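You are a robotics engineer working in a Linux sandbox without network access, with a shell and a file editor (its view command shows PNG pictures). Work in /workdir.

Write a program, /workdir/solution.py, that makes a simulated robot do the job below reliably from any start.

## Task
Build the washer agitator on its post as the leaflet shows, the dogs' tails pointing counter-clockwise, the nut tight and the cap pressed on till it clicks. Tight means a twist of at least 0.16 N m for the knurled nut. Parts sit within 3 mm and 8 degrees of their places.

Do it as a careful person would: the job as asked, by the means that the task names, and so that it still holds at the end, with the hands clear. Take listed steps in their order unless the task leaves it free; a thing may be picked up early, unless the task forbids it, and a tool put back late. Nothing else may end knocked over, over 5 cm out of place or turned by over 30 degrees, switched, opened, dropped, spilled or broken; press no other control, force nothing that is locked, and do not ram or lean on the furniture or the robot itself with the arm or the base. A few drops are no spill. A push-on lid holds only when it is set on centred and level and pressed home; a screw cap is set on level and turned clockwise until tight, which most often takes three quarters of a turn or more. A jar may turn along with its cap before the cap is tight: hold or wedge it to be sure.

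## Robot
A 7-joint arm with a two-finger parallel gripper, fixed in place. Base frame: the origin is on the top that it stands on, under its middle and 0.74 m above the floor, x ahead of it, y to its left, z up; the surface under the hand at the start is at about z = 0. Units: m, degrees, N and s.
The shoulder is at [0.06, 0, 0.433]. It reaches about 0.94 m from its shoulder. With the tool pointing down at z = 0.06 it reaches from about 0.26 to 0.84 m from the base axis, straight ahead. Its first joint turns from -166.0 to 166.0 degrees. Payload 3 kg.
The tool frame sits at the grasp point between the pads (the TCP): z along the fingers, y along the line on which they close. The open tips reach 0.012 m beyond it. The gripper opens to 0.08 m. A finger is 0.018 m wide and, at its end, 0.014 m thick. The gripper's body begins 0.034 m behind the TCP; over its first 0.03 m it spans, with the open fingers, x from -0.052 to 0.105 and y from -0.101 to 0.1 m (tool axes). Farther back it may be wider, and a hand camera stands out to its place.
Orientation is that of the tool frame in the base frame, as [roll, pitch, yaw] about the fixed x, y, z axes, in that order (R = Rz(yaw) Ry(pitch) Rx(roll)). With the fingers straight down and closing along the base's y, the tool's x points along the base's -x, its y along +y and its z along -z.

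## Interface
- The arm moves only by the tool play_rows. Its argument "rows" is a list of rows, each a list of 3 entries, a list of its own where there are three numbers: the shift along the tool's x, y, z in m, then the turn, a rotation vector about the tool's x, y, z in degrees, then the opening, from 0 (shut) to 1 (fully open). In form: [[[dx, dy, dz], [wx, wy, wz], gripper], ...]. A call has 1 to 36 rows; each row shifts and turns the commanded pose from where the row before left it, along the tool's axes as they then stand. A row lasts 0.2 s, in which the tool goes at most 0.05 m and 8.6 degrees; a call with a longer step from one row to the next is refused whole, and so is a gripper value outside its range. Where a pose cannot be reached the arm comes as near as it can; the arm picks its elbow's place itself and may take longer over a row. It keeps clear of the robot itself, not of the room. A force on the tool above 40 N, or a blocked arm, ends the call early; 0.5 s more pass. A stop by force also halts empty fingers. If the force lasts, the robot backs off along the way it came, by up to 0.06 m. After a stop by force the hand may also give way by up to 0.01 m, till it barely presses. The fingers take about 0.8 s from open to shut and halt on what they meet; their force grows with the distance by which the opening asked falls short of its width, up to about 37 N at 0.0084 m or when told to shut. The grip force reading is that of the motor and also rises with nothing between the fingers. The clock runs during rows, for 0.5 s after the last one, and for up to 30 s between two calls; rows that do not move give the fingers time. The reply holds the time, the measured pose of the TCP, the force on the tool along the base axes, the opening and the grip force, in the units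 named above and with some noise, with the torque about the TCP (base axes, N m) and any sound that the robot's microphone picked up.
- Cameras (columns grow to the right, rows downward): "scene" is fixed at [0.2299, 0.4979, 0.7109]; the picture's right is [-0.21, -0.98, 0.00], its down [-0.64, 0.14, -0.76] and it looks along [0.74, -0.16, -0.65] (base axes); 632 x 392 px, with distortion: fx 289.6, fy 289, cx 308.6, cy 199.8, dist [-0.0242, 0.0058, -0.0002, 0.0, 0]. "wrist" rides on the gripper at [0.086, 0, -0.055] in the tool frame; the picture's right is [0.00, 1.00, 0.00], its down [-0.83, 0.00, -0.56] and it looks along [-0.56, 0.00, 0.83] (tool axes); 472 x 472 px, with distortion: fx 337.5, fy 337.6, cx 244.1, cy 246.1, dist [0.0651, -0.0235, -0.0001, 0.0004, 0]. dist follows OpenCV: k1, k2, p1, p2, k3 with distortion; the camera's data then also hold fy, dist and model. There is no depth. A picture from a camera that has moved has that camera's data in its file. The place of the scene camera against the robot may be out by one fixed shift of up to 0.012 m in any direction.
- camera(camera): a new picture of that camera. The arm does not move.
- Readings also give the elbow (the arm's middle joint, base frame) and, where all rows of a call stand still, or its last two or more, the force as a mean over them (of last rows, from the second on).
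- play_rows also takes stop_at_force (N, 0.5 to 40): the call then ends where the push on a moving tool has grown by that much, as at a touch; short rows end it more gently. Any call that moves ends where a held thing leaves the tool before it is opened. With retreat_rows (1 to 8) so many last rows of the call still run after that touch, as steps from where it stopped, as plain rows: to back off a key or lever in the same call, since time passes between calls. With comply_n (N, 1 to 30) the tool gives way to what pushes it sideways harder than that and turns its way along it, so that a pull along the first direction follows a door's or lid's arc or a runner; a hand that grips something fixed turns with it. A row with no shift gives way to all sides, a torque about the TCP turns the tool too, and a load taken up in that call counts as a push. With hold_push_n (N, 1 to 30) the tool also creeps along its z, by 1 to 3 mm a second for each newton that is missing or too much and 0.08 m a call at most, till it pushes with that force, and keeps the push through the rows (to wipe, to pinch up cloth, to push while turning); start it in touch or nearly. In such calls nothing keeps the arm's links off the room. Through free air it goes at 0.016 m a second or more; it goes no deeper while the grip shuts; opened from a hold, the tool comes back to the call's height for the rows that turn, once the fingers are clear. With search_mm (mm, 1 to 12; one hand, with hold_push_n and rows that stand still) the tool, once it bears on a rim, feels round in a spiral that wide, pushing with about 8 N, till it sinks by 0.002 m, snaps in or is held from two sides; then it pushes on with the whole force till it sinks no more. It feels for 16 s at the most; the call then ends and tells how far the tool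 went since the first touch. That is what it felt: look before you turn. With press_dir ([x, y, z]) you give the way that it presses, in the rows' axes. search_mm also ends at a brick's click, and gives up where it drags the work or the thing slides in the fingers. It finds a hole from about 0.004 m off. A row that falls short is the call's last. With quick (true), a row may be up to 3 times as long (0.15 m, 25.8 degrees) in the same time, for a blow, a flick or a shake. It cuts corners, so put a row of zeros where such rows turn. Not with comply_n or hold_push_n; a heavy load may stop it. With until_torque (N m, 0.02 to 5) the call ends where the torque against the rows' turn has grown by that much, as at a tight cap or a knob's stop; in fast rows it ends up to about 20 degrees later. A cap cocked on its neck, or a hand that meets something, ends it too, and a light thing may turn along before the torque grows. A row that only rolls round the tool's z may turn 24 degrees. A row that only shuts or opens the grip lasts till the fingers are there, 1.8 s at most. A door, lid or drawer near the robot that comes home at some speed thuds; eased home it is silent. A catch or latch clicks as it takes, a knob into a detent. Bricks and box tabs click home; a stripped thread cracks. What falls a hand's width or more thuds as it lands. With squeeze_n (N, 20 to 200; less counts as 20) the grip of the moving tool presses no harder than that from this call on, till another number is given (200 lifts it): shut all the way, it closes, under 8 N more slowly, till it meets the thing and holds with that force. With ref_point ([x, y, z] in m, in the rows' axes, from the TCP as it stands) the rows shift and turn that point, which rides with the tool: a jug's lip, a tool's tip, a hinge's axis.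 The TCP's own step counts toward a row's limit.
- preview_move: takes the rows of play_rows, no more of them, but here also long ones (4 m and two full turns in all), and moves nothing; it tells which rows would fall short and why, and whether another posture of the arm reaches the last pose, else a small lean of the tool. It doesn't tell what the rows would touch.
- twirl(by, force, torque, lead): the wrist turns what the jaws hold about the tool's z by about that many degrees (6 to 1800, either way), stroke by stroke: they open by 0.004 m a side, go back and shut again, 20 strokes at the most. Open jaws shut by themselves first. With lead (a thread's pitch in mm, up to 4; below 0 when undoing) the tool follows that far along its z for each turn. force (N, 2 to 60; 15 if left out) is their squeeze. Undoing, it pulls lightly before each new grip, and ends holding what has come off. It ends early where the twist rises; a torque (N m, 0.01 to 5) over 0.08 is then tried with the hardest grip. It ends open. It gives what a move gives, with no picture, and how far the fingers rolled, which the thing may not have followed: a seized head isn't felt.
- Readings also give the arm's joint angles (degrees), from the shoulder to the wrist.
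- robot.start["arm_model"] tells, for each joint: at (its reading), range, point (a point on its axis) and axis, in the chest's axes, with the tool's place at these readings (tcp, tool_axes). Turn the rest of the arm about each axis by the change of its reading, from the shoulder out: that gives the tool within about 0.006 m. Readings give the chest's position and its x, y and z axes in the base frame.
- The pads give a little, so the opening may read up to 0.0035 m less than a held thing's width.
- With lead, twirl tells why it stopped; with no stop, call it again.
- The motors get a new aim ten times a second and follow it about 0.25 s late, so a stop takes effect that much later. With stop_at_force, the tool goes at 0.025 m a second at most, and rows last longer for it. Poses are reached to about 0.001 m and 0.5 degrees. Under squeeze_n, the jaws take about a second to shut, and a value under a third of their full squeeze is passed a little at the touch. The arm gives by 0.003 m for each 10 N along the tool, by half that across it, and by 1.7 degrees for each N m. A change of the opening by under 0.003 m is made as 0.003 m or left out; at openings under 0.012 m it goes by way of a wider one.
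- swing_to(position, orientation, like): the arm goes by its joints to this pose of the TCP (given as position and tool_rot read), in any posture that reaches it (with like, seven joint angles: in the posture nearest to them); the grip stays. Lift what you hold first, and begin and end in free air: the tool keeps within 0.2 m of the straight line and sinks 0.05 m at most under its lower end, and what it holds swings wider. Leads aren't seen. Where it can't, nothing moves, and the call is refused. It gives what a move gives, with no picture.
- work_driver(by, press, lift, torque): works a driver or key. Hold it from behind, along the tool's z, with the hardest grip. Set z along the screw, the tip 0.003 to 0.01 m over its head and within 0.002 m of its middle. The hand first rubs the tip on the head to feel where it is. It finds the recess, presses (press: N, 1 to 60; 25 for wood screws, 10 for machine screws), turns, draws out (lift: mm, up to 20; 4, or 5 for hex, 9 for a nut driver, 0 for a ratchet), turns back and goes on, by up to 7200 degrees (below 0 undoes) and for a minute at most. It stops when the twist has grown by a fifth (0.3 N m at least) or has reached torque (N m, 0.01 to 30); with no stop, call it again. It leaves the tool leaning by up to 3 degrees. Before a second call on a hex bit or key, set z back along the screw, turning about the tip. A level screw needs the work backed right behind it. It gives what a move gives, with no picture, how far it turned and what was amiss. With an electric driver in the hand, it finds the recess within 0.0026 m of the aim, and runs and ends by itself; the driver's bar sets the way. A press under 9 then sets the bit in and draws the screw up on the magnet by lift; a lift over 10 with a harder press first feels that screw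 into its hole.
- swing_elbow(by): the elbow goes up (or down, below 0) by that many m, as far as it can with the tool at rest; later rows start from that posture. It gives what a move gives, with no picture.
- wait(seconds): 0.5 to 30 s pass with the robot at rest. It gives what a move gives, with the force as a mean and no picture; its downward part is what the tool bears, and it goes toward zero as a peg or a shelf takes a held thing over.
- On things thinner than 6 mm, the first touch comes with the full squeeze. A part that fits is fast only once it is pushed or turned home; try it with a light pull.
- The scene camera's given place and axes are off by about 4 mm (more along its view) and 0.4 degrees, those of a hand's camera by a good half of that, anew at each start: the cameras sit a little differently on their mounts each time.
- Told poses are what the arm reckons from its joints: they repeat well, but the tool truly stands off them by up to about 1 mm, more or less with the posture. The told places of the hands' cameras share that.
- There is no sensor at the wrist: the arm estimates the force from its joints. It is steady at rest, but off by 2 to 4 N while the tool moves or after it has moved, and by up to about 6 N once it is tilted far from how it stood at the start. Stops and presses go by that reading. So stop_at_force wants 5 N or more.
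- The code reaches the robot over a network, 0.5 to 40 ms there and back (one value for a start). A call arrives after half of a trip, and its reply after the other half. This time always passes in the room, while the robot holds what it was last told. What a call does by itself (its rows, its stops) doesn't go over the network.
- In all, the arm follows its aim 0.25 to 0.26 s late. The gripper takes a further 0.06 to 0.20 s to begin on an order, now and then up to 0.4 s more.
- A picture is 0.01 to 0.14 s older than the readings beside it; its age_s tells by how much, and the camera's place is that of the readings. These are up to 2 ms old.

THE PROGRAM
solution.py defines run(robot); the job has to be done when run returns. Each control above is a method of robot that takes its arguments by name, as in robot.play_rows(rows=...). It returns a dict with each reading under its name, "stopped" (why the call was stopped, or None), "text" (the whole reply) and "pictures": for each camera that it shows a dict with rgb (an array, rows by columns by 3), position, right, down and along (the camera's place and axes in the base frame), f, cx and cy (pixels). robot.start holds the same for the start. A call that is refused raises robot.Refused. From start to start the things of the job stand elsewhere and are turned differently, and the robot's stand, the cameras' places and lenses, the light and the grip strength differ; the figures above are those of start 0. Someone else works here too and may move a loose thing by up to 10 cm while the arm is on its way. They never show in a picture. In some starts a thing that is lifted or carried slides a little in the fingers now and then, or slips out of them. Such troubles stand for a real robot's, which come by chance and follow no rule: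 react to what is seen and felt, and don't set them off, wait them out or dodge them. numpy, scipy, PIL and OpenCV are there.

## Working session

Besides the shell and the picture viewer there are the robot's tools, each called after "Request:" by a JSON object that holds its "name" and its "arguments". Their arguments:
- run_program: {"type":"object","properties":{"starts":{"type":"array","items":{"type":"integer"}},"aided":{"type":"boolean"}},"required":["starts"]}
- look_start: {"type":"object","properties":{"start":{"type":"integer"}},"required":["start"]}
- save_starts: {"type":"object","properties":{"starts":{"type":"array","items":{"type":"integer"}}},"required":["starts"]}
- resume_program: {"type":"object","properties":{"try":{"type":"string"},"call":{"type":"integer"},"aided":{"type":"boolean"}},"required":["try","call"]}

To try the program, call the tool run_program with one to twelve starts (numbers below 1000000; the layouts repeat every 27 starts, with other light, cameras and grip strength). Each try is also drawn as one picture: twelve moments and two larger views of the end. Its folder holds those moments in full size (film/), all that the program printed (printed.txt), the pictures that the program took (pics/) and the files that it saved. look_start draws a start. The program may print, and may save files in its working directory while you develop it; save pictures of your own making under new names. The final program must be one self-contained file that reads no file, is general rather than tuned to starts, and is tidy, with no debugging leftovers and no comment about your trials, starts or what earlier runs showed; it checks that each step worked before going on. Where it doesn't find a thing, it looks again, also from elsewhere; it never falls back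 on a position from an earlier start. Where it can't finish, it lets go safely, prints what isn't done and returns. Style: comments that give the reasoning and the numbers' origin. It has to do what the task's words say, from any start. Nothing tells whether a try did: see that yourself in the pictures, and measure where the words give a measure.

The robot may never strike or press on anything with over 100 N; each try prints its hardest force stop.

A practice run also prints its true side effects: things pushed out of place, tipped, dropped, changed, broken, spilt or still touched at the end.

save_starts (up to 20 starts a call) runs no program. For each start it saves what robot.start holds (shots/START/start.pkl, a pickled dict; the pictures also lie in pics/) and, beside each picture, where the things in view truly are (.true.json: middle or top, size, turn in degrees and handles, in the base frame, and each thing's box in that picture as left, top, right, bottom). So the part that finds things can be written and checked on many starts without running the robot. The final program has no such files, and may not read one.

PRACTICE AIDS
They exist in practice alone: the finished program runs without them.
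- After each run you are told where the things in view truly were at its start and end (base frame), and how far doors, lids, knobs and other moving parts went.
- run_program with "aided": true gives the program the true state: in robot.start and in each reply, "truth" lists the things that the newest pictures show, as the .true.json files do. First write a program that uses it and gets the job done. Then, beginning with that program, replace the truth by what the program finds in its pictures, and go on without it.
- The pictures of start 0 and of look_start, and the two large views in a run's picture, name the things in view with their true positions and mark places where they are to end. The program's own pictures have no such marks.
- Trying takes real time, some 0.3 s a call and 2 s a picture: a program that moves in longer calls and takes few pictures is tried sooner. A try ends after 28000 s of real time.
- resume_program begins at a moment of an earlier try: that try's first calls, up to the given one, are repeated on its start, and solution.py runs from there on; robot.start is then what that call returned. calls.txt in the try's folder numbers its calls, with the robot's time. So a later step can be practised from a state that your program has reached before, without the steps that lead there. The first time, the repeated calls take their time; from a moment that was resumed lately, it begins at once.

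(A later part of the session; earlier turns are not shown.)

```bash
cd /workdir; cat src/g_job.py | head -330
```

```text
# ---------------------------------------------------------------------------------------------
# The hand: gripping, carrying and letting go
# ---------------------------------------------------------------------------------------------

STAND_OFF = 0.07  # this far back along the fingers, a part lies in the middle of the hand camera's picture
TOUCH = 6  # N; the force reading is off by up to 4 N in a move


def backed(pose, by=STAND_OFF):
    return pose.shifted(-by * pose.R[:, 2])


@dataclass
class Grip:
    """A way to hold a part: the tool's pose in the part's frame, the width between the pads, and the
    opening with which the fingers come down round the part."""
    tool: Pose
    width: float
    room: float
    cost: float = 0.0

    def approach(self, pose):
        return Approach([backed(pose * self.tool), pose * self.tool], self.cost, label=self)


def finger_depth(tilt):
    """How far the fingers' lowest corner lies under the TCP."""
    return 0.009 * abs(np.sin(tilt)) + 0.012 * np.cos(tilt)


def grip_on(kind, heading, tilt, cost=0.0, short=0.0):
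    """A grip with the fingers' lowest corner 2 mm over what lies under them, `short` of the part's middle."""
    middle, width = np.array(kind.middle), kind.width
    if kind.across and abs(np.cos(heading)) < 0.9:
        middle, width = middle / 7, kind.across  # a dog's round head holds; its tapered tail would be squeezed out
    elif kind in (RING, CAM, KEEPER):
        short = max(short, 0.002)  # the hand's body then passes the post with more room
    elif kind is DOG and 0 <= tilt < 25 * DEG:
        short = max(short, 0.003)  # a steep finger would else reach the short stop pin of the next dog
    place = middle - short * level(heading) + UP * (kind.finger_floor + 0.002 + finger_depth(tilt))
    return Grip(Pose(place, hand_axes(heading, tilt)), width, min(kind.width + 0.018, FULL_OPENING), cost)


def all_grips(kind):
    """The grips that serve to move a part about on the table."""
    headings = [(heading, 0) for heading in HEADINGS]
    if kind.across:
        headings = [(side + skew * DEG, abs(skew) / 10) for side in (0, np.pi) for skew in (0, -12, 12)]
        headings += [(side + skew * DEG, abs(skew) / 20) for side in (-np.pi / 2, np.pi / 2) for skew in range(-45, 46, 15)]
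    grips = [grip_on(kind, heading, tilt * DEG, cost) for heading, cost in headings for tilt in (0, 20, 35, 48)]
    # The arm reaches farthest with the hand tilted by 41 degrees. The pads then reach 15 mm beyond the TCP,
    # but only 6 mm at half a dog's height.
    return grips + [grip_on(kind, heading, 41 * DEG, cost + short / 0.003, short) for heading, cost in headings
                    for short in ((0, 0.004) if kind.across else (0, 0.004, 0.008))]


def cramped(grip):
    """The grip made higher and narrower, for a part that lies close to other things."""
    return replace(grip, tool=grip.tool.raised(0.003), room=grip.room - 0.010)


def righting_grips(kind):
    """Grips from which the hand can tilt by 70 degrees, so as to roll a fallen part over its edge. On the table
    the hand's body allows tilts up to 48 degrees, and the camera those down to -30."""
    return [grip_on(kind, heading, (45 if np.cos(heading) * kind.roll > 0 else -25) * DEG) for heading in (0, np.pi)]


class Hand:
    def __init__(self, arm, bench):
        self.arm, self.bench = arm, bench
        self.part = None  # the part between the fingers
        self.held = None  # its pose in the tool frame
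        self.gripped = None  # the same, as it was when the fingers had shut
        self.source = None  # the pose from which it was taken
        self.failed = []  # tool poses at which a grip came to nothing

    @property
    def holding(self):
        return self.part is not None and self.arm.grip_force > 10 and self.arm.opening > 0.005

    @property
    def foot(self):
        """The held part's pose, from the arm's readings."""
        return self.arm.pose * self.held

    def tool_for(self, pose):
        """The tool's pose that puts the held part at this pose; a round part may keep its turn."""
        if not self.part.kind.period:
            pose = Pose.upright(pose.p, (self.arm.aim * self.held).yaw)
        return pose * self.held.inverse()

    def plan_pick(self, part, grips, pose=None, skip=()):
        def has_failed(tool):
            return any(np.linalg.norm(tool.p - other.p) < 0.01 and np.linalg.norm(turn_vector(tool.R @ other.R.T)) < 20 * DEG
                       for other in self.failed)

        approaches = [grip.approach(pose or part.pose) for grip in grips]
        approaches = [approach for approach in approaches if not has_failed(approach.poses[-1])]
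        return self.arm.choose(approaches, grips[0].room, [part, *skip]) if approaches else None

    def check_place(self, part):
        """Measures a loose part from close by; it may have been moved since it was last seen."""
        kind = part.kind
        ranges = (0.004, 0.004, TINY, TINY, TINY, 12 * DEG if kind.period else TINY)
        pose, match = locate(self.arm.look(), kind, part.pose, ranges, [self.bench.base])
        if match < GOOD_MATCH:
            raise Trouble(f"the {kind.name} is not where it was")
        self.bench.put(part, pose)

    def grasp(self, part, approach):
        arm, kind, grip = self.arm, part.kind, approach.label
        arm.set_opening(grip.room)
        arm.travel(approach)
        self.check_place(part)
        self.failed.append(part.pose * grip.tool)
        arm.move(backed(part.pose * grip.tool), backed(part.pose * grip.tool, 0.035), step=0.015)
        arm.move(part.pose * grip.tool, step=0.005, stop_at_force=8)
        self.check_place(part)
        held = arm.pose.inverse() * part.pose
        arm.set_opening(0.0)
        if abs(arm.opening - grip.width) > 0.005:
            raise Trouble(f"the fingers did not close on the {kind.name}")
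        self.failed.pop()
        self.bench.forget(part)
        self.part, self.held, self.gripped, self.source = part, held, held, part.pose
        arm.load = kind.cylinders(held)

    def pick(self, part, approach):
        """The shutting fingers shift the part a little, and turn one that is gripped askew square to the pads."""
        arm, askew = self.arm, approach.label.width < part.kind.width
        self.grasp(part, approach)
        self.lift_off_post()
        arm.move(arm.aim.raised(0.012), backed(arm.aim.raised(0.012), 0.04), step=0.012)
        if not self.measure(shift=0.0025, twist=50 * DEG if askew else 8 * DEG) and not askew:
            raise Trouble(f"the {part.kind.name} can't be made out in the hand")

    def lift_off_post(self):
        if self.bench.over_base(self.foot.p):
            self.arm.move(self.arm.aim.raised(max(POST_TIP + 0.012 - self.foot.p[2], 0)), step=0.005, stop_at_force=12)

    def measure(self, picture=None, shift=0.0004, twist=2 * DEG):
        """Finds the part in the hand again, and tells whether it could be made out. It may have slid down the
        pads or turned on them; `shift` and `twist` say how far it may have moved in the level plane."""
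        picture = picture or self.arm.look()
        kind, tool = self.part.kind, picture.tool
        self.check_hold()
        frame = Pose.upright(tool.p, heading_and_tilt(tool.R)[0])
        twist = 8 * DEG if kind is CAM else twist if kind.period else TINY  # the cam turns easily on its round hub
        guess, best = tool * self.held, 0.0
        # First near its last pose; then as far as it can go without falling, which is about the pads' length.
        # A wide search finds some match anywhere, so it has to be clearly better than the narrow one.
        for sunk, ranges, least in ((0.0, (shift, shift, 0.004, 1 * DEG, 6 * DEG, twist), FAIR_MATCH),
                                    (0.009, (0.005, shift, 0.015, 1 * DEG, 25 * DEG, twist), SURE_MATCH)):
            if best < SURE_MATCH:
                pose, match = locate(picture, kind, guess.raised(-sunk), ranges, [self.bench.base, *self.bench.stack], frame.raised(-sunk))
                if match > max(least, best + 0.2):
                    self.held, best = tool.inverse() * pose, match
        self.part.pose, self.arm.load = tool * self.held, kind.cylinders(self.held)
        return best > 0

    def check_hold(self):
        if not self.holding:
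            raise Trouble(f"the {self.part.kind.name} has slipped out of the fingers")

    def check_grip(self):
        """A part may slide by half of what the pads covered. Across, and in their tilt, the fingers and
        the hand's body have only a few millimetres to spare at the post."""
        kind, now, then = self.part.kind, self.held.inverse(), self.gripped.inverse()
        covered = kind.height - kind.finger_floor - 0.002
        if (abs(now.p[2] - then.p[2]) > covered / 2 or level_distance(now.p, then.p) > 0.004
                or abs(turn_vector(then.R.T @ now.R)[1]) > 7 * DEG):
            raise Trouble(f"the {kind.name} has slid in the fingers")

    def lower(self, pose):
        """Lowers the held part to a little under this pose, or until it touches something. Then the push is
        taken off, or else the hand would spring down when it opens."""
        arm = self.arm
        arm.play(between(arm.aim, self.tool_for(pose.raised(-0.002)), 0.004), stop_at_force=TOUCH)
        if arm.pose.p[2] > arm.aim.p[2] + 0.0007:
            arm.play([arm.aim.at_height(arm.pose.p[2])])

    def let_go(self):
        arm = self.arm
        if arm.asked_opening == 0:
            arm.set_opening(min(arm.opening + 0.010, FULL_OPENING))
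        arm.load, self.part = (), None
        arm.move(backed(arm.aim) if arm.is_clear(backed(arm.aim)) else arm.aim.raised(STAND_OFF), step=0.012)
        arm.set_opening(FULL_OPENING)

    def put_down(self, poses):
        """Sets the held part on the table, at the best of these poses."""
        arm, bench, part = self.arm, self.bench, self.part
        tools = [pose * self.held.inverse() for pose in poses]
        approach = arm.choose([Approach([tool.raised(0.04), tool, backed(tool)], label=pose)
                               for tool, pose in zip(tools, poses)], arm.opening + 0.012)
        if approach is None:
            raise Trouble(f"there is no way to set the {part.kind.name} down")
        arm.travel(approach)
        self.check_hold()
        self.lower(approach.label)
        self.check_hold()
        bench.loose.append(part)
        bench.put(part, approach.label)
        self.let_go()

    def put_aside(self):
        """Gets rid of the held part, which may sit badly in the fingers: back where it came from if that is
        near, or on a free place, or else straight down. The hand stands as it did when it took the part."""
        self.held = self.gripped
        near = level_distance(self.foot.p, self.source.p) < 0.06 and not self.bench.over_base(self.source.p)
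        free = [Pose.upright(spot, yaw) for spot in self.bench.free_spots(self.part) for yaw in HEADINGS[::2]]
        for poses in [[self.source], free] if near else [free]:
            with suppress(Trouble):
                return self.put_down(poses)
        if self.holding:
            self.lower(self.foot.at_height(0))
        self.let_go()

    def relocate(self, part, final_grips):
        """Moves a part to a free place, turned so that it can be taken with one of the final grips."""
        kind = part.kind
        pick = self.plan_pick(part, all_grips(kind)) or self.plan_pick(part, [cramped(grip) for grip in all_grips(kind)])
        if pick is None:
            raise Trouble(f"there is no way to grip the {kind.name}")
        options = []
        for spot in self.bench.free_spots(part):
            for yaw in HEADINGS[::2]:
                pose = Pose.upright(spot, yaw)
                down = self.plan_pick(part, [pick.label], pose)
                again = down and (self.plan_pick(part, final_grips, pose) if kind.across else down)
                if again:
                    options.append((down.cost + again.cost, pose))
            if options:
                self.pick(part, pick)
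                self.put_down([pose for _, pose in sorted(options, key=lambda option: option[0])[:2]])
                return
        raise Trouble(f"there is no free place for the {kind.name}")

    def take(self, part, grips):
        """Picks a part up with one of these grips; or, if none of them can reach it, moves it to where one can.
        Tells whether it is in the hand."""
        approach = self.plan_pick(part, grips)
        if approach is None:
            self.relocate(part, grips)
        else:
            self.pick(part, approach)
        return approach is not None

    def roll_over(self):
        """Sets the held part down rolled by 70 degrees about its y axis; it tips the rest of the way by itself."""
        tilt = heading_and_tilt(self.arm.aim.R)[1]
        tilt -= np.sign(tilt) * 70 * DEG
        self.put_down([Pose(spot + UP * (finger_depth(tilt) + 0.003), hand_axes(heading, tilt)) * self.held
                       for spot in self.bench.free_spots(self.part) for heading in HEADINGS[::2]])


# ---------------------------------------------------------------------------------------------
# The job
# ---------------------------------------------------------------------------------------------

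TRIES = 8  # for each step
NUT_TWIST = 0.28  # N m; 0.16 is asked for, and the arm's reading of it may be off by 0.1
NUT_PITCH = 1.25  # mm, as for an M8 thread
NUT_TRAVEL = 0.0075  # from where the nut meets the thread down to the auger


class Job:
    def __init__(self, robot):
        self.arm = Arm(robot)
        self.bench = Bench(self.arm)
        self.hand = Hand(self.arm, self.bench)

    def run(self):
        arm, bench = self.arm, self.bench
        try:
            self.keep_trying("Looking over the table", lambda attempt: bench.survey())
            for count, kind in enumerate(STEPS, 1):
                self.keep_trying(f"Fitting the {kind.name}", lambda attempt: self.install(kind, count, attempt))
            print("The agitator is built.")
        except Trouble as trouble:
            print(f"Stopped: {trouble}. Not done: {', '.join(kind.name for kind in STEPS[len(bench.stack):])}.")
            with suppress(Trouble):
                self.empty_hand()
        if arm.is_clear(arm.aim.raised(0.05)):
            with suppress(Trouble):
                arm.move(arm.aim.raised(0.05))

    def keep_trying(self, name, step):
        for attempt in range(TRIES):
            self.arm.variety = 0.5 * attempt
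            try:
                return step(attempt)
            except Trouble as trouble:
                print(f"{name}: {trouble}.")
        raise Trouble(f"{name.lower()} failed {TRIES} times")

    def install(self, kind, count, attempt):
        """Brings the stack up to `count` parts. After a trouble the hand is emptied and the part is sought anew,
        first on the post and then on the table."""
        bench = self.bench
        if attempt:
            self.empty_hand()
            self.resume_on_post(kind)
            if len(bench.stack) < count:
                bench.survey_again(thorough=attempt % 3 == 0)
        while len(bench.stack) < count:
            self.fetch(kind)
            self.set_on(self.carry_to_post())

    def empty_hand(self):
        """Sets down what the hand still holds, and draws it clear."""
        bench, hand = self.bench, self.hand
        if hand.holding:
            with suppress(Trouble):
                hand.lift_off_post()
            if not bench.over_base(hand.foot.p) or hand.foot.p[2] > POST_TIP:  # what is fast on the post stays there
                return hand.put_aside()
        with suppress(Trouble):  # the way back may lie beyond the arm's reach
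            hand.let_go()
        self.arm.set_opening(FULL_OPENING)

    def resume_on_post(self, kind):
        """Finishes the setting of a part that was left on the post, if there is one."""
        bench, hand = self.bench, self.hand
        if kind is DOG:
            parts = self.count_dogs()
        else:  # a nut's tightness doesn't show in a picture
            parts = [part for part in [bench.find_on_post(kind)] if part and (kind is NUT or not self.accept(part))]
```

```bash
cd /workdir; cat src/g_job.py | tail -n +331
```

```text
        for part in parts[:1]:
            approach = hand.plan_pick(part, self.setting_grips(kind), skip=[bench.base, *bench.stack])
            if approach:
                hand.grasp(part, approach)
                self.set_on(self.nearest_seat(part))
            elif kind is not DOG:  # a dog may still be taken off with another grip
                raise Trouble(f"there is no way to grip the {kind.name} on the post")

    # Places

    def seats(self, kind):
        """The poses that a part of this kind may end in."""
        bench = self.bench
        if kind is DOG:
            pins = [self.support(DOG).pose * pin for pin in PINS]
            return [pin for pin in pins if all(level_distance(pin.p, thing.pose.p) > 0.01 for thing in bench.stack)]
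        yaws = np.arange(4) * 90 * DEG if kind is CAM else HEADINGS
        return [bench.base.pose * Pose.upright(UP * kind.seat, yaw) for yaw in yaws]

    def nearest_seat(self, part):
        return min(self.seats(part.kind), key=lambda seat: level_distance(seat.p, part.pose.p) + 0.001 * abs(wrap(seat.yaw - part.pose.yaw)))

    def accept(self, part):
        """Counts a part as fitted if it is in its place, and tells whether it is. The task allows 3 mm and
        8 degrees; a part that is caught on something is 6 mm or more off. None can sink below its seat."""
        seat = self.nearest_seat(part)
        off = seat.inverse() * part.pose
        in_place = (np.hypot(*off.p[:2]) < 0.0022 and off.p[2] < 0.003 and off.lean < 5 * DEG
                    and (not part.kind.period or abs(off.yaw) < 5 * DEG))
        if in_place:
            self.bench.add_to_stack(part, seat)
        return in_place

    def count_dogs(self):
        """Counts the dogs anew, since a finger may have nudged an earlier one. Gives those that lie askew on their pins."""
        dogs = self.bench.find_dogs()
        for dog in [thing for thing in self.bench.stack if thing.kind is DOG]:
            self.bench.forget(dog)
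        return [dog for dog in dogs if not self.accept(dog)]

    def support(self, kind):
        """What a part of this kind is lined up with."""
        return self.bench.stack[STEPS.index(CAM)] if kind is DOG else self.bench.base

    def plan_setting(self, kind, tool):
        """The best way to bring a part, with the tool at this pose in its frame, down onto one of its seats."""
        bench, approaches = self.bench, []
        for seat in self.seats(kind):
            approaches.append(Approach([seat.at_height(POST_TIP + 0.020) * tool, seat * tool, backed(seat * tool)], label=seat))
        return self.arm.choose(approaches, kind.width + 0.008, skip=[bench.base, *bench.stack])

    def setting_grips(self, kind):
        """The grips with which a part of this kind can be brought to its place. Grips that lie a period
        apart need the same moves there. A dog is gripped with the camera toward the post."""
        period, grips = kind.period or 15 * DEG, []
        for rank, tilt in enumerate(np.radians(kind.tilts)):
            for heading in [np.pi] if kind is DOG else HEADINGS[:round(period / (15 * DEG))]:
                plan = self.plan_setting(kind, grip_on(kind, heading, tilt).tool)
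                if plan:
                    grips += [grip_on(kind, heading + k * period, tilt, 0.3 * rank + plan.cost)
                              for k in range(round(2 * np.pi / period))]
        if not grips:
            raise Trouble(f"there is no way to bring the {kind.name} to its place")
        return grips

    def fetch(self, kind):
        """Takes a part of this kind, gripped so that it can be set in its place."""
        arm, bench, hand = self.arm, self.bench, self.hand
        if not bench.lying_about(kind):
            raise Trouble(f"no {kind.name} is to be seen")
        part = min(bench.lying_about(kind),
                   key=lambda thing: level_distance(thing.pose.p, bench.base.pose.p) + arm.variety * arm.chance.random() / 4)
        for _ in range(8):  # moving it aside and righting it take up to five rounds
            bench.inspect(part)
            if part.kind.roll:
                if hand.take(part, righting_grips(part.kind)):
                    hand.roll_over()
            elif hand.take(part, self.setting_grips(kind)):
                return
        raise Trouble(f"the {kind.name} can't be gripped the right way")

    def carry_to_post(self):
        """Brings the held part over its seat, which it gives."""
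        hand, kind = self.hand, self.hand.part.kind
        hand.check_grip()
        approach = self.plan_setting(kind, hand.held.inverse())
        if approach is None:
            raise Trouble(f"there is no way to bring the {kind.name} to its place")
        self.arm.travel(approach)
        return approach.label

    # Setting

    def hover(self, place, seen, height):
        """Brings the part in line with its seat, with its foot at this height. The part and its support are
        then measured in one picture, so that the camera's and the arm's own errors drop out. `place` is the
        seat in the support's frame, and `seen` the support's pose. Gives that pose as it is seen from here."""
        arm, bench, hand = self.arm, self.bench, self.hand
        goal, support = hand.tool_for((seen * place).at_height(height)), self.support(hand.part.kind)
        arm.move(arm.aim.at_height(max(arm.aim.p[2], goal.p[2])), goal, step=0.005, stop_at_force=TOUCH + 2)
        picture = arm.look()
        if not hand.measure(picture) and height > POST_TIP + 0.005:  # lower down, the post may hide a dog
            raise Trouble(f"the {hand.part.kind.name} can't be made out in the hand")
        hand.check_grip()
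        others = [thing for thing in (bench.base, *bench.stack, hand.part) if thing is not support]
        pose, match = locate(picture, support.kind, support.pose, (0.003, 0.003, 0.001, TINY, TINY, 6 * DEG), others)
        if match > FAIR_MATCH:
            seen = pose
        arm.move(hand.tool_for((seen * place).at_height(height)))
        return seen

    def feel_in(self, push):
        """Lets the part, which bears on a rim, feel round for the way in and go down it."""
        arm = self.arm
        arm.play([arm.aim] * 4, hold_push_n=push, search_mm=2.5, press_dir=(arm.aim.R.T @ -UP).tolist())

    def set_on(self, seat):
        """Lowers the held part to its seat, fixes it there, lets go and looks whether it has stayed."""
        arm, bench, hand = self.arm, self.bench, self.hand
        part, kind, count = hand.part, hand.part.kind, len(bench.stack)
        seen = support = self.support(kind).pose
        place = support.inverse() * seat
        if hand.foot.p[2] > POST_TIP + 0.005:
            seen = self.hover(place, seen, hand.foot.p[2])
        for attempt in range(3):
            if attempt or hand.foot.p[2] > kind.entry:
                seen = self.hover(place, seen, kind.entry + 0.004)
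            if {NUT: self.screw_on, CAP: self.press_on}.get(kind, self.slide_on)(seen * place, attempt):
                break
        else:
            raise Trouble(f"the {kind.name} does not go down to its place")
        if kind.period:
            self.true_up(Pose(seen.p, support.R) * place)
        hand.let_go()
        if kind is DOG:
            self.count_dogs()
        else:
            ranges = (0.002, 0.002, 0.008, TINY, TINY, 6 * DEG if kind.period else TINY)
            part.pose, match = locate(arm.look(), kind, seen * place, ranges, [bench.base, *bench.stack])
            if match > GOOD_MATCH:
                self.accept(part)
        if len(bench.stack) <= count:
            raise Trouble(f"the {kind.name} has not stayed in its place")

    def true_up(self, seat):
        """The cam can turn by 5 degrees either way on the post, and a dog that slides onto its pin takes it
        along. This steers the held part back to the middle of that play. The arm stops up to 1 mm short of
        its aim, so what is left is added to the aim again."""
        for _ in range(4):
            off = seat.inverse() * self.hand.foot
            beside = off.p[1] if self.hand.part.kind is DOG else 0.0
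            if abs(beside) > 0.0005 or abs(off.yaw) > 1.2 * DEG:
                self.arm.play([seat * Pose.upright([0, -0.8 * beside, 0], -off.yaw) * seat.inverse() * self.arm.aim] * 3)

    def is_down(self, seat):
        """Whatever a part can catch on lies 6 mm or more over its seat, and beside its pin a dog is 9 mm off."""
        foot = self.hand.foot.p
        return foot[2] < seat.p[2] + 0.0025 and level_distance(foot, seat.p) < 0.0045

    def slide_on(self, seat, attempt):
        """A retry turns the part by half of the play of the cam's square bore."""
        self.hand.lower(seat * Pose.upright([0, 0, 0], (0, 2.5, -2.5)[attempt] * DEG))
        if not self.is_down(seat):
            self.feel_in(10)
        self.hand.measure()
        return self.is_down(seat)

    def press_on(self, seat, attempt):
        self.arm.sounds = ""
        self.hand.lower(seat)
        self.feel_in(30 if attempt else 25)
        self.hand.measure()
        return self.is_down(seat) and ("snap" in self.arm.sounds or "click" in self.arm.sounds)

    def screw_on(self, seat, attempt):
        arm, hand = self.arm, self.hand
        hand.lower(seat.raised(NUT_TRAVEL))
        if not self.is_down(seat.raised(NUT_TRAVEL)):
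            self.feel_in(10)
        hand.measure()
        if not self.is_down(seat.raised(NUT_TRAVEL)):
            return False
        for _ in range(6):  # a call gives two to three of the six turns
            stopped = arm.call("twirl", by=1800, force=20, torque=NUT_TWIST, lead=NUT_PITCH)
            arm.aim, arm.asked_opening = arm.pose, arm.opening
            if stopped and self.nut_is_tight():
                return True
        raise Trouble("the nut does not get tight")

    def nut_is_tight(self):
        """The twist is read at rest, where the reading is steady. The arm gives by 1.7 degrees for each
        N m and the pads by more, so a step of 0.8 degrees adds about 0.15 N m to a nut that holds."""
        arm = self.arm
        arm.set_opening(0.0)
        slack, tight = arm.reply["ft_torque"][2], False
        for _ in range(8):
            if not tight:
                arm.play([arm.aim * Pose.upright([0, 0, 0], 0.8 * DEG)] * 3)
                tight = abs(arm.reply["ft_torque"][2] - slack) > NUT_TWIST
        arm.set_opening(NUT.width + 0.012)
        return tight


def run(robot):
    Job(robot).run()
```

```bash
cd /workdir; cat src/d_fit.py src/e_parts.py
```

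```text
# ---------------------------------------------------------------------------------------------
# Exact poses: a model's edges are laid on the edges in the picture
# ---------------------------------------------------------------------------------------------

@dataclass
class Edges:
    """Points on a body's edges with the way that each edge runs. A point with a `facing` is the
    foot of a wall and shows only from that side. One that runs no way lies on a smooth face and
    shows where the view grazes it."""
    points: np.ndarray
    along: np.ndarray
    facing: np.ndarray

    def __add__(self, other):
        return Edges(*(np.vstack(pair) for pair in zip(vars(self).values(), vars(other).values())))

    def __getitem__(self, which):
        return Edges(self.points[which], self.along[which], self.facing[which])

    def placed(self, pose):
        return Edges(pose(self.points), self.along @ pose.R.T, self.facing @ pose.R.T)

    def fourfold(self):
        return sum((self.placed(Pose.upright([0, 0, 0], k * 90 * DEG)) for k in (1, 2, 3)), self)


def circle(radius, z, count, foot=0, span=(0, 360), middle=(0, 0)):
    """A level circle or arc. foot is 1 at the foot of an outer wall, -1 at that of a bore."""
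    angles = (span[0] + (np.arange(count) + 0.5) / count * (span[1] - span[0])) * DEG
    return Edges(level(angles) * radius + [*middle, z], level(angles + 90 * DEG), level(angles) * foot)


def lines(corners, z, count, foot=0):
    """The straight edges through these corners (counter-clockwise), `count` points on each."""
    corners = np.array([[x, y, z] for x, y in corners])
    share = 0.1 + 0.8 * (np.arange(count)[:, None] + 0.5) / count
    points = np.vstack([a + share * (b - a) for a, b in zip(corners, corners[1:])])
    along = np.repeat(np.diff(corners, axis=0), count, axis=0)
    along /= np.linalg.norm(along, axis=1)[:, None]
    return Edges(points, along, np.cross(along, UP) * foot)


def prism(outline, holes, height, rest):
    """The edges of a part with straight walls, from those at its foot, when it lies at the pose `rest`."""
    edges = []
    for z, face in ((0, -rest.R[:, 2]), (height, rest.R[:, 2])):
        rim, bores = (item.placed(rest * Pose.upright(UP * z)) for item in (outline, holes))
        if face[2] > 0.5:
            edges += [replace(rim, facing=0 * rim.facing), bores]
        elif face[2] < -0.5:
            edges += [rim]
        else:  # an upright face shows from its own side, but the upper part of its rim from all sides
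            edges += [replace(rim, facing=(rim.facing[:, 2:] < 0.5) * face), replace(bores, facing=bores.facing + face)]
    return sum(edges[1:], edges[0])


def wall(radius, low, high):
    """The smooth side of a cylinder."""
    return smooth_face([(radius, z, 0.0) for z in np.linspace(low, high, 4)])


def rounding(radius, z, across, up, span):
    """The smooth face that an ellipse with these half axes sweeps; span is that of its normal's slope."""
    slopes = np.arange(*span, 4) * DEG
    size = np.hypot(across * np.cos(slopes), up * np.sin(slopes))
    return smooth_face(list(zip(radius + across ** 2 * np.cos(slopes) / size, z + up ** 2 * np.sin(slopes) / size, slopes)))


def smooth_face(profile):
    """Points all round the z axis, from a profile's (radius, z, slope of the normal)."""
    out = level(np.arange(72) * 5 * DEG)
    points = np.vstack([out * radius + UP * z for radius, z, _ in profile])
    return Edges(points, np.zeros_like(points), np.vstack([out * np.cos(slope) + UP * np.sin(slope) for _, _, slope in profile]))


def in_sight(picture, pose, edges, blockers):
    """The edge points that the camera can see. Blockers are upright cylinders (pose, radius, from z, to z)."""
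    points = pose(edges.points)
    to_camera = picture.camera.p - points
    to_camera /= np.linalg.norm(to_camera, axis=1)[:, None]
    smooth, toward = ~edges.along.any(axis=1), np.sum(edges.facing @ pose.R.T * to_camera, axis=1)
    shown = np.where(smooth, np.abs(toward) < 0.04, ~edges.facing.any(axis=1) | (toward > 0.1))
    shown &= picture.sample(picture.usable, points[None])[0] > 0.99
    for frame, radius, low, high in blockers:
        start, way = frame.inverse()(points), to_camera @ frame.R
        enter, leave = (np.maximum((z - start[:, 2]) / np.maximum(way[:, 2], 1e-3), 0.0) for z in (low, high))
        nearest = -np.sum(start[:, :2] * way[:, :2], axis=1) / np.maximum(np.sum(way[:, :2] ** 2, axis=1), 1e-9)
        miss = np.linalg.norm(start[:, :2] + np.clip(nearest, enter, leave)[:, None] * way[:, :2], axis=1)
        shown &= (miss > radius) | (leave < 0.001)
    along = np.where(smooth[:, None], np.cross(edges.facing, to_camera @ pose.R), edges.along)
    return Edges(edges.points, along, edges.facing)[shown]


def pixels_and_normals(picture, pose, edges, camera=None):
    pixels = picture.project(pose(edges.points), camera)
    way = picture.project(pose(edges.points + 1e-4 * edges.along), camera) - pixels
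    way /= np.maximum(np.linalg.norm(way, axis=1), 1e-9)[:, None]
    return pixels, np.column_stack([way[:, 1], -way[:, 0]])


def contrast_across(picture, pixels, normals):
    """How fast the colour changes along the normals, for a 2-D array of pixels."""
    pixels = pixels.astype(np.float32)
    right, down = (cv2.remap(image, pixels[..., 0], pixels[..., 1], cv2.INTER_CUBIC) for image in picture.gradients)
    return np.linalg.norm(right * normals[..., :1] + down * normals[..., 1:], axis=-1)


def nearest_edges(picture, pixels, normals, reach):
    """For each pixel, the offset along its normal to the best edge within `reach` pixels, and a weight."""
    offsets = np.arange(-reach - 0.5, reach + 0.6, 0.5)
    contrast = contrast_across(picture, pixels[:, None] + offsets[None, :, None] * normals[:, None], normals[:, None])
    before, here, after = contrast[:, :-2], contrast[:, 1:-1], contrast[:, 2:]
    merit = ((here >= before) & (here > after)) * np.sqrt(here) * np.exp(-0.5 * (offsets[1:-1] / (0.7 * reach)) ** 2)
    rows, best = np.arange(len(pixels)), np.argmax(merit, axis=1)
    before, here, after = before[rows, best], here[rows, best], after[rows, best]
    fine = 0.25 * (before - after) / np.minimum(before - 2 * here + after, -1e-6)
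    return offsets[1:-1][best] + np.clip(fine, -0.5, 0.5), (merit[rows, best] > 0) * ramp(here, *EDGE_CONTRAST)


# Colour change per pixel at which an edge begins to count and counts fully; grain stays below it.
EDGE_CONTRAST = (0.06, 0.22)


def fit_edges(pictures, edges, blockers, poses_for, sigmas, start=None, reaches=(3, 2, 2)):
    """Finds the numbers x for which poses_for(x), a (camera, body) pose for each picture, lays the
    edges best. x is expected within `sigmas` of zero. Gives x and the share of edges that match."""
    sigmas = np.asarray(sigmas, float)
    x = np.zeros(len(sigmas)) if start is None else start
    for reach in reaches:
        found = []
        for picture, (camera, pose) in zip(pictures, poses_for(x)):
            shown = in_sight(picture, pose, edges, blockers(pose))
            if len(shown.points) < 8:
                return x, 0.0
            pixels, normals = pixels_and_normals(picture, pose, shown, camera)
            offsets, weights = nearest_edges(picture, pixels, normals, reach)
            found.append((shown.points, pixels + offsets[:, None] * normals, normals, weights))
        weights = np.concatenate([item[3] for item in found])

        def misses(values):
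            return np.concatenate([np.sum((picture.project(pose(points), camera) - targets) * normals, axis=1)
                                   for picture, (camera, pose), (points, targets, normals, _)
                                   in zip(pictures, poses_for(values), found)])

        for _ in range(4):
            miss = misses(x)
            slopes = np.column_stack([(misses(x + step) - miss) / 1e-2 for step in np.diag(sigmas) * 1e-2])
            trust = weights / (1 + (miss / (0.25 * reach)) ** 2) ** 2
            x = x - sigmas * np.linalg.solve(slopes.T @ (slopes * trust[:, None]) + np.eye(len(x)),
                                             slopes.T @ (trust * miss) + x / sigmas)
    return x, float(np.mean((np.abs(misses(x)) < 1.0) * ramp(weights, 0, 0.3)))


def locate(picture, kind, guess, ranges, others=(), frame=None):
    """The pose of a thing near a guess, and the share of its edges that match there. `ranges` says
    how far the guess may be off: three shifts along, and three turns about, the axes of `frame`
    (the guess itself if none is given). `others` are things that may hide it."""
    frame, ranges = frame or guess, np.asarray(ranges, float)
    inside = frame.inverse() * guess
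    # The others, except wide discs, are made 1.5 mm fatter, since their places are known no better from a new side.
    hidden_by = [(axes, radius + 0.0015 * (high - low > 0.02 or radius < 0.01), low, high)
                 for thing in others for axes, radius, low, high in thing.kind.blockers(thing.pose)]

    def pose_at(x):
        return frame * Pose(x[:3], turn(x[3:])) * inside

    def blockers(pose):
        return hidden_by + kind.blockers(pose)

    # First a grid, in steps that move the edges by about 1.5 pixels, or coarser if that is too many.
    shown = in_sight(picture, guess, kind.edges, blockers(guess))
    if len(shown.points) < 8:
        return guess, 0.0
    shown = shown[::1 + len(shown.points) // 90].placed(inside)
    pixel = np.linalg.norm(picture.camera.p - guess.p) / picture.focal[0]
    steps = 1.5 * pixel * np.array([1, 1, 1, 3 / kind.radius, 3 / kind.radius, 1.5 / kind.radius])
    while np.prod(2 * (ranges // steps) + 1) > 15000:
        steps *= 1.1
    grid = np.array(list(itertools.product(*(np.arange(-count, count + 1) * step for count, step in zip(ranges // steps, steps)))))
    axes, places = frame.R @ turn(grid[:, 3:]), frame(grid[:, :3])
    pixels, ahead = (picture.project(points @ axes.transpose(0, 2, 1) + places[:, None])
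                     for points in (shown.points, shown.points + 1e-4 * shown.along))
    normals = (ahead - pixels)[..., ::-1] * [1, -1]
    normals /= np.maximum(np.linalg.norm(normals, axis=-1, keepdims=True), 1e-9)
    scores = np.mean(np.tanh(contrast_across(picture, pixels, normals) / 0.3), axis=1)
    start = grid[np.argmax(scores - 0.02 * np.sum((grid / ranges) ** 2, axis=1))]
    x, match = fit_edges([picture], kind.edges, blockers, lambda x: [(picture.camera, pose_at(x))], ranges / 2, start)
    # A few edges match anywhere, so a pose at which the others hide most of the thing counts for less.
    pose = pose_at(x)
    seen, unhidden = (len(in_sight(picture, pose, kind.edges, by).points) for by in (blockers(pose), kind.blockers(pose)))
    return pose, match * min(1.0, seen / (0.6 * unhidden + 1))


# ---------------------------------------------------------------------------------------------
# The parts. Their sizes were measured from pictures taken from several sides, good to about
# 0.3 mm. A part's frame lies at its foot, on its bore.
# ---------------------------------------------------------------------------------------------

@dataclass(eq=False)
class Kind:
    name: str
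    edges: Edges
    solids: tuple  # upright cylinders that make up its bulk: (radius, from z, to z[, x, y])
    looks: tuple  # for score_map
    period: float = 0.0  # the turn after which it looks the same; 0 if it is round
    width: float = 0.0  # between the pads
    finger_floor: float = 0.0  # the fingers must stay above this height over its foot
    seat: float = 0.0  # the height of its foot over the table when it is in its place
    entry: float = 0.0  # the height of its foot at which it meets something that fits closely
    tilts: tuple = ()  # the hand's tilts (degrees) with which it can be brought to its place, best first
    across: float = 0.0  # for a part that is not round: `width` is along its y axis, and this along its x axis
    middle: tuple = (0, 0, 0)  # halfway between its ends
    roll: int = 0  # for a part that has fallen over: the way (1 or -1) to turn it about its y axis

    @cached_property
    def radius(self):
        return max(radius + np.linalg.norm(middle) for radius, _, _, *middle in self.solids)

    @cached_property
    def height(self):
        return max(solid[2] for solid in self.solids)

    def cylinders(self, pose):
        return [(pose * Pose.upright([*(middle or (0, 0)), 0]), radius, low, high) for radius, low, high, *middle in self.solids]

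    def blockers(self, pose):
        """The solids, made a little slimmer and lower so that they don't hide their own edges."""
        return [(frame, radius - 0.0004, low, high - 0.0002) for frame, radius, low, high in self.cylinders(pose)]


@dataclass(eq=False)
class Thing:
    kind: Kind
    pose: Pose

    def cloud(self):
        return np.vstack([frame(cylinder_points(*size)) for frame, *size in self.kind.cylinders(self.pose)])


POST_TIP = 0.142
# The feet of the cam's four tall pins, in its frame.
PINS = [Pose.upright([0, 0, 0.004], k * 90 * DEG) * Pose.upright([0.028, 0, 0]) for k in range(4)]

BASE = Kind(
    "base", period=90 * DEG,
    edges=lines([(0.085, -0.085), (0.085, 0.085)], 0.004, 18).fourfold() + circle(0.076, 0.009, 48) + circle(0.049, 0.050, 48),
    solids=((0.076, 0, 0.009), (0.049, 0, 0.050), (0.012, 0.050, 0.059), (0.007, 0.059, 0.087), (0.005, 0.087, POST_TIP)),
    looks=(("white", 0.0, 0.045, 0.050, 1), ("not table", 0.065, 0.082, 0.004, 2), ("table", 0.125, 0.150, 0.0, 2)))

# The first three go far down the post. The hand's body is 0.034 m behind the TCP and 0.019 m thick
# to either side, so it passes the 0.005 m post only when tilted by 40 degrees or more.
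RING = Kind(
    "bearing ring", width=0.054, seat=0.050, entry=0.059, tilts=(44,),
    edges=circle(0.027, 0.010, 48) + circle(0.0126, 0.010, 24) + circle(0.027, 0, 32, foot=1) + circle(0.0124, 0, 24, foot=-1),
    solids=((0.027, 0, 0.010),),
    looks=(("dark", 0.014, 0.025, 0.010, 3), ("table", 0.034, 0.043, 0.005, 1)))

CAM = Kind(
    "ratchet cam", period=90 * DEG, width=0.023, finger_floor=0.017, seat=0.060, entry=0.087, tilts=(44,),
    edges=circle(0.040, 0.004, 48) + circle(0.0115, 0.034, 24)
    + (lines([(0.0063, -0.0063), (0.0063, 0.0063)], 0.034, 4)  # the square bore
       + lines([(0.0263, 0.0067), (0.0338, 0.0067), (0.030, 0.020), (0.0263, 0.0067)], 0.004, 4)  # a white arrow
       + circle(0.0024, 0.018, 6, middle=PINS[0].p[:2])).fourfold(),
    solids=((0.040, 0, 0.004), (0.0115, 0.004, 0.034), *((0.0024, 0.004, 0.018, *pin.p[:2]) for pin in PINS)),
    looks=(("blue", 0.012, 0.027, 0.004, 1), ("blue", 0.032, 0.038, 0.004, 2), ("not blue", 0.045, 0.053, 0.004, 2),
           ("table", 0.047, 0.057, 0.0, 0.5)))

# A dog's tail points along its y axis and its teeth face its x axis. On the pin at the cam's +x,
# turned like the cam, its tail lies over the white arrow and points counter-clockwise. It is gripped
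# end to end, since no finger fits between it and the hub.
DOG_OUTLINE = (circle(0.0064, 0, 14, foot=1, span=(170, 360)) + lines([(0.0064, 0), (0.0063, 0.0086)], 0, 5, foot=1)
               + lines([(0.0058, 0.0114), (0.0066, 0.0139)], 0, 1, foot=1) + lines([(0.0051, 0.0147), (0.0055, 0.0175)], 0, 1, foot=1)
               + lines([(0.0039, 0.0207), (0.0003, 0.0206)], 0, 2, foot=1)
               + lines([(0.0003, 0.0206), (-0.0030, 0.0088), (-0.0061, 0.0020)], 0, 7, foot=1))
DOG_BORE = circle(0.0028, 0, 16)
DOG = Kind(
    "ratchet dog", period=360 * DEG, width=0.027, across=0.0128, middle=(0.001, 0.0071, 0),
    seat=0.064, entry=0.078, tilts=(45, 35, 22, 10, 0),
    edges=prism(DOG_OUTLINE, DOG_BORE, 0.012, Pose.upright([0, 0, 0])),
    solids=((0.0064, 0, 0.012), (0.0045, 0, 0.012, 0.0018, 0.009), (0.003, 0, 0.012, 0.0025, 0.017)),
    looks=(("yellow", 0.0, 0.006, 0.010, 1), ("table", 0.020, 0.028, 0.005, 1.5)))
# On the cam, a dog's foot is easily mixed up with the arrow and the shade beside it.
DOG_TOP = replace(DOG, edges=DOG.edges[DOG.edges.points[:, 2] > 0.006])
DOG_HEAD = circle(0.0046, 0.012, 8, span=(160, 380)).points

KEEPER = Kind(
    "dog keeper", width=0.036, finger_floor=0.003, seat=0.078, entry=0.094, tilts=(44,),
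    edges=circle(0.039, 0.003, 48) + circle(0.018, 0.015, 28) + circle(0.0119, 0.015, 28),
    solids=((0.039, 0, 0.003), (0.018, 0.003, 0.015)),
    looks=(("white", 0.021, 0.036, 0.003, 2), ("not white", 0.0, 0.008, 0.015, 1), ("table", 0.044, 0.054, 0.0, 1)))

AUGER = Kind(
    "spiral auger", width=0.054, finger_floor=0.060, seat=0.050, entry=0.069, tilts=(35, 20, 48, 0),
    edges=circle(0.0051, 0.0755, 24) + circle(0.0212, 0.082, 24) + circle(0.0238, 0.0811, 24)
    + circle(0.0267, 0.0758, 24, foot=1) + circle(0.0454, 0.051, 40),
    solids=((0.060, 0, 0.030), (0.046, 0.030, 0.050), (0.027, 0.050, 0.075)),
    looks=(("white", 0.008, 0.042, 0.065, 2), ("not table", 0.0, 0.045, 0.060, 2), ("table", 0.072, 0.085, 0.035, 1)))

# The nut ends 6 mm deep in the auger's recess, so it is gripped by its upper half; it is turned
# about the tool's z, so the hand must be upright.
NUT = Kind(
    "knurled nut", width=0.027, finger_floor=0.008, seat=0.127, entry=POST_TIP, tilts=(0,),
    edges=circle(0.0135, 0.020, 32) + circle(0.0066, 0.020, 20) + circle(0.0039, 0.020, 14) + circle(0.0135, 0, 24, foot=1),
    solids=((0.0135, 0, 0.020),),
    looks=(("dark", 0.007, 0.012, 0.016, 2), ("table", 0.022, 0.030, 0.010, 2)))

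CAP = Kind(
    "cap", width=0.055, finger_floor=0.004, seat=0.126, entry=0.132, tilts=(0, 20, 35, 48),
    edges=circle(0.0275, 0, 48, foot=1) + wall(0.0275, 0.004, 0.018)
    + rounding(0.0237, 0.0222, 0.0038, 0.0038, (2, 52)) + rounding(0, 0.0269, 0.0236, 0.0064, (62, 86)),
    solids=((0.0275, 0, 0.0235), (0.015, 0.0235, 0.031)),
    looks=(("blue", 0.0, 0.025, 0.025, 2), ("not blue", 0.035, 0.042, 0.016, 2), ("table", 0.042, 0.052, 0.010, 0.5)))


def dog_on_side(way, droop):
    """A dog rolled about its length by a quarter turn; its tail then sinks to the table by `droop`."""
    rest = Pose(np.array([-0.006 * way, 0, 0.0064]), turn([0, way * 90 * DEG, 0]) @ turn(UP * droop))
    head = wall(0.0064, 0.002, 0.010)
    tip = Edges(np.array([(0.0024 - 0.0018 * way, 0.0206, z) for z in np.linspace(0.001, 0.011, 6)]), np.tile(UP, (6, 1)), np.zeros((6, 3)))
    return replace(DOG, edges=prism(DOG_OUTLINE, DOG_BORE, 0.012, rest) + (head[head.points[:, 1] < 0] + tip).placed(rest),
                   solids=((0.005, 0, 0.012), (0.005, 0, 0.004, 0, 0.015)), middle=(0, 0.0071, 0), roll=-way)


# The small parts may land on any face after a fall. Both ends of the nut are alike.
NUT_ON_SIDE = Pose(np.array([-0.010, 0, 0.0135]), turn([0, 90 * DEG, 0]))
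FALLEN = (
    dog_on_side(1, 2 * DEG), dog_on_side(-1, 20 * DEG),
    replace(DOG, edges=prism(DOG_OUTLINE, DOG_BORE, 0.012, Pose(UP * 0.012, turn([0, np.pi, 0]))),
            solids=((0.0064, 0, 0.012), (0.003, 0, 0.012, -0.0025, 0.017)), middle=(-0.001, 0.0071, 0), roll=-1),
    replace(NUT, edges=prism(circle(0.0135, 0, 32, foot=1), circle(0.0066, 0, 20), 0.020, NUT_ON_SIDE) + wall(0.0135, 0.002, 0.018).placed(NUT_ON_SIDE),
            solids=((0.010, 0, 0.026),), period=180 * DEG, across=0.020, finger_floor=0.003, roll=1))

STEPS = (RING, CAM, DOG, DOG, DOG, DOG, KEEPER, AUGER, NUT, CAP)  # the leaflet's order
```

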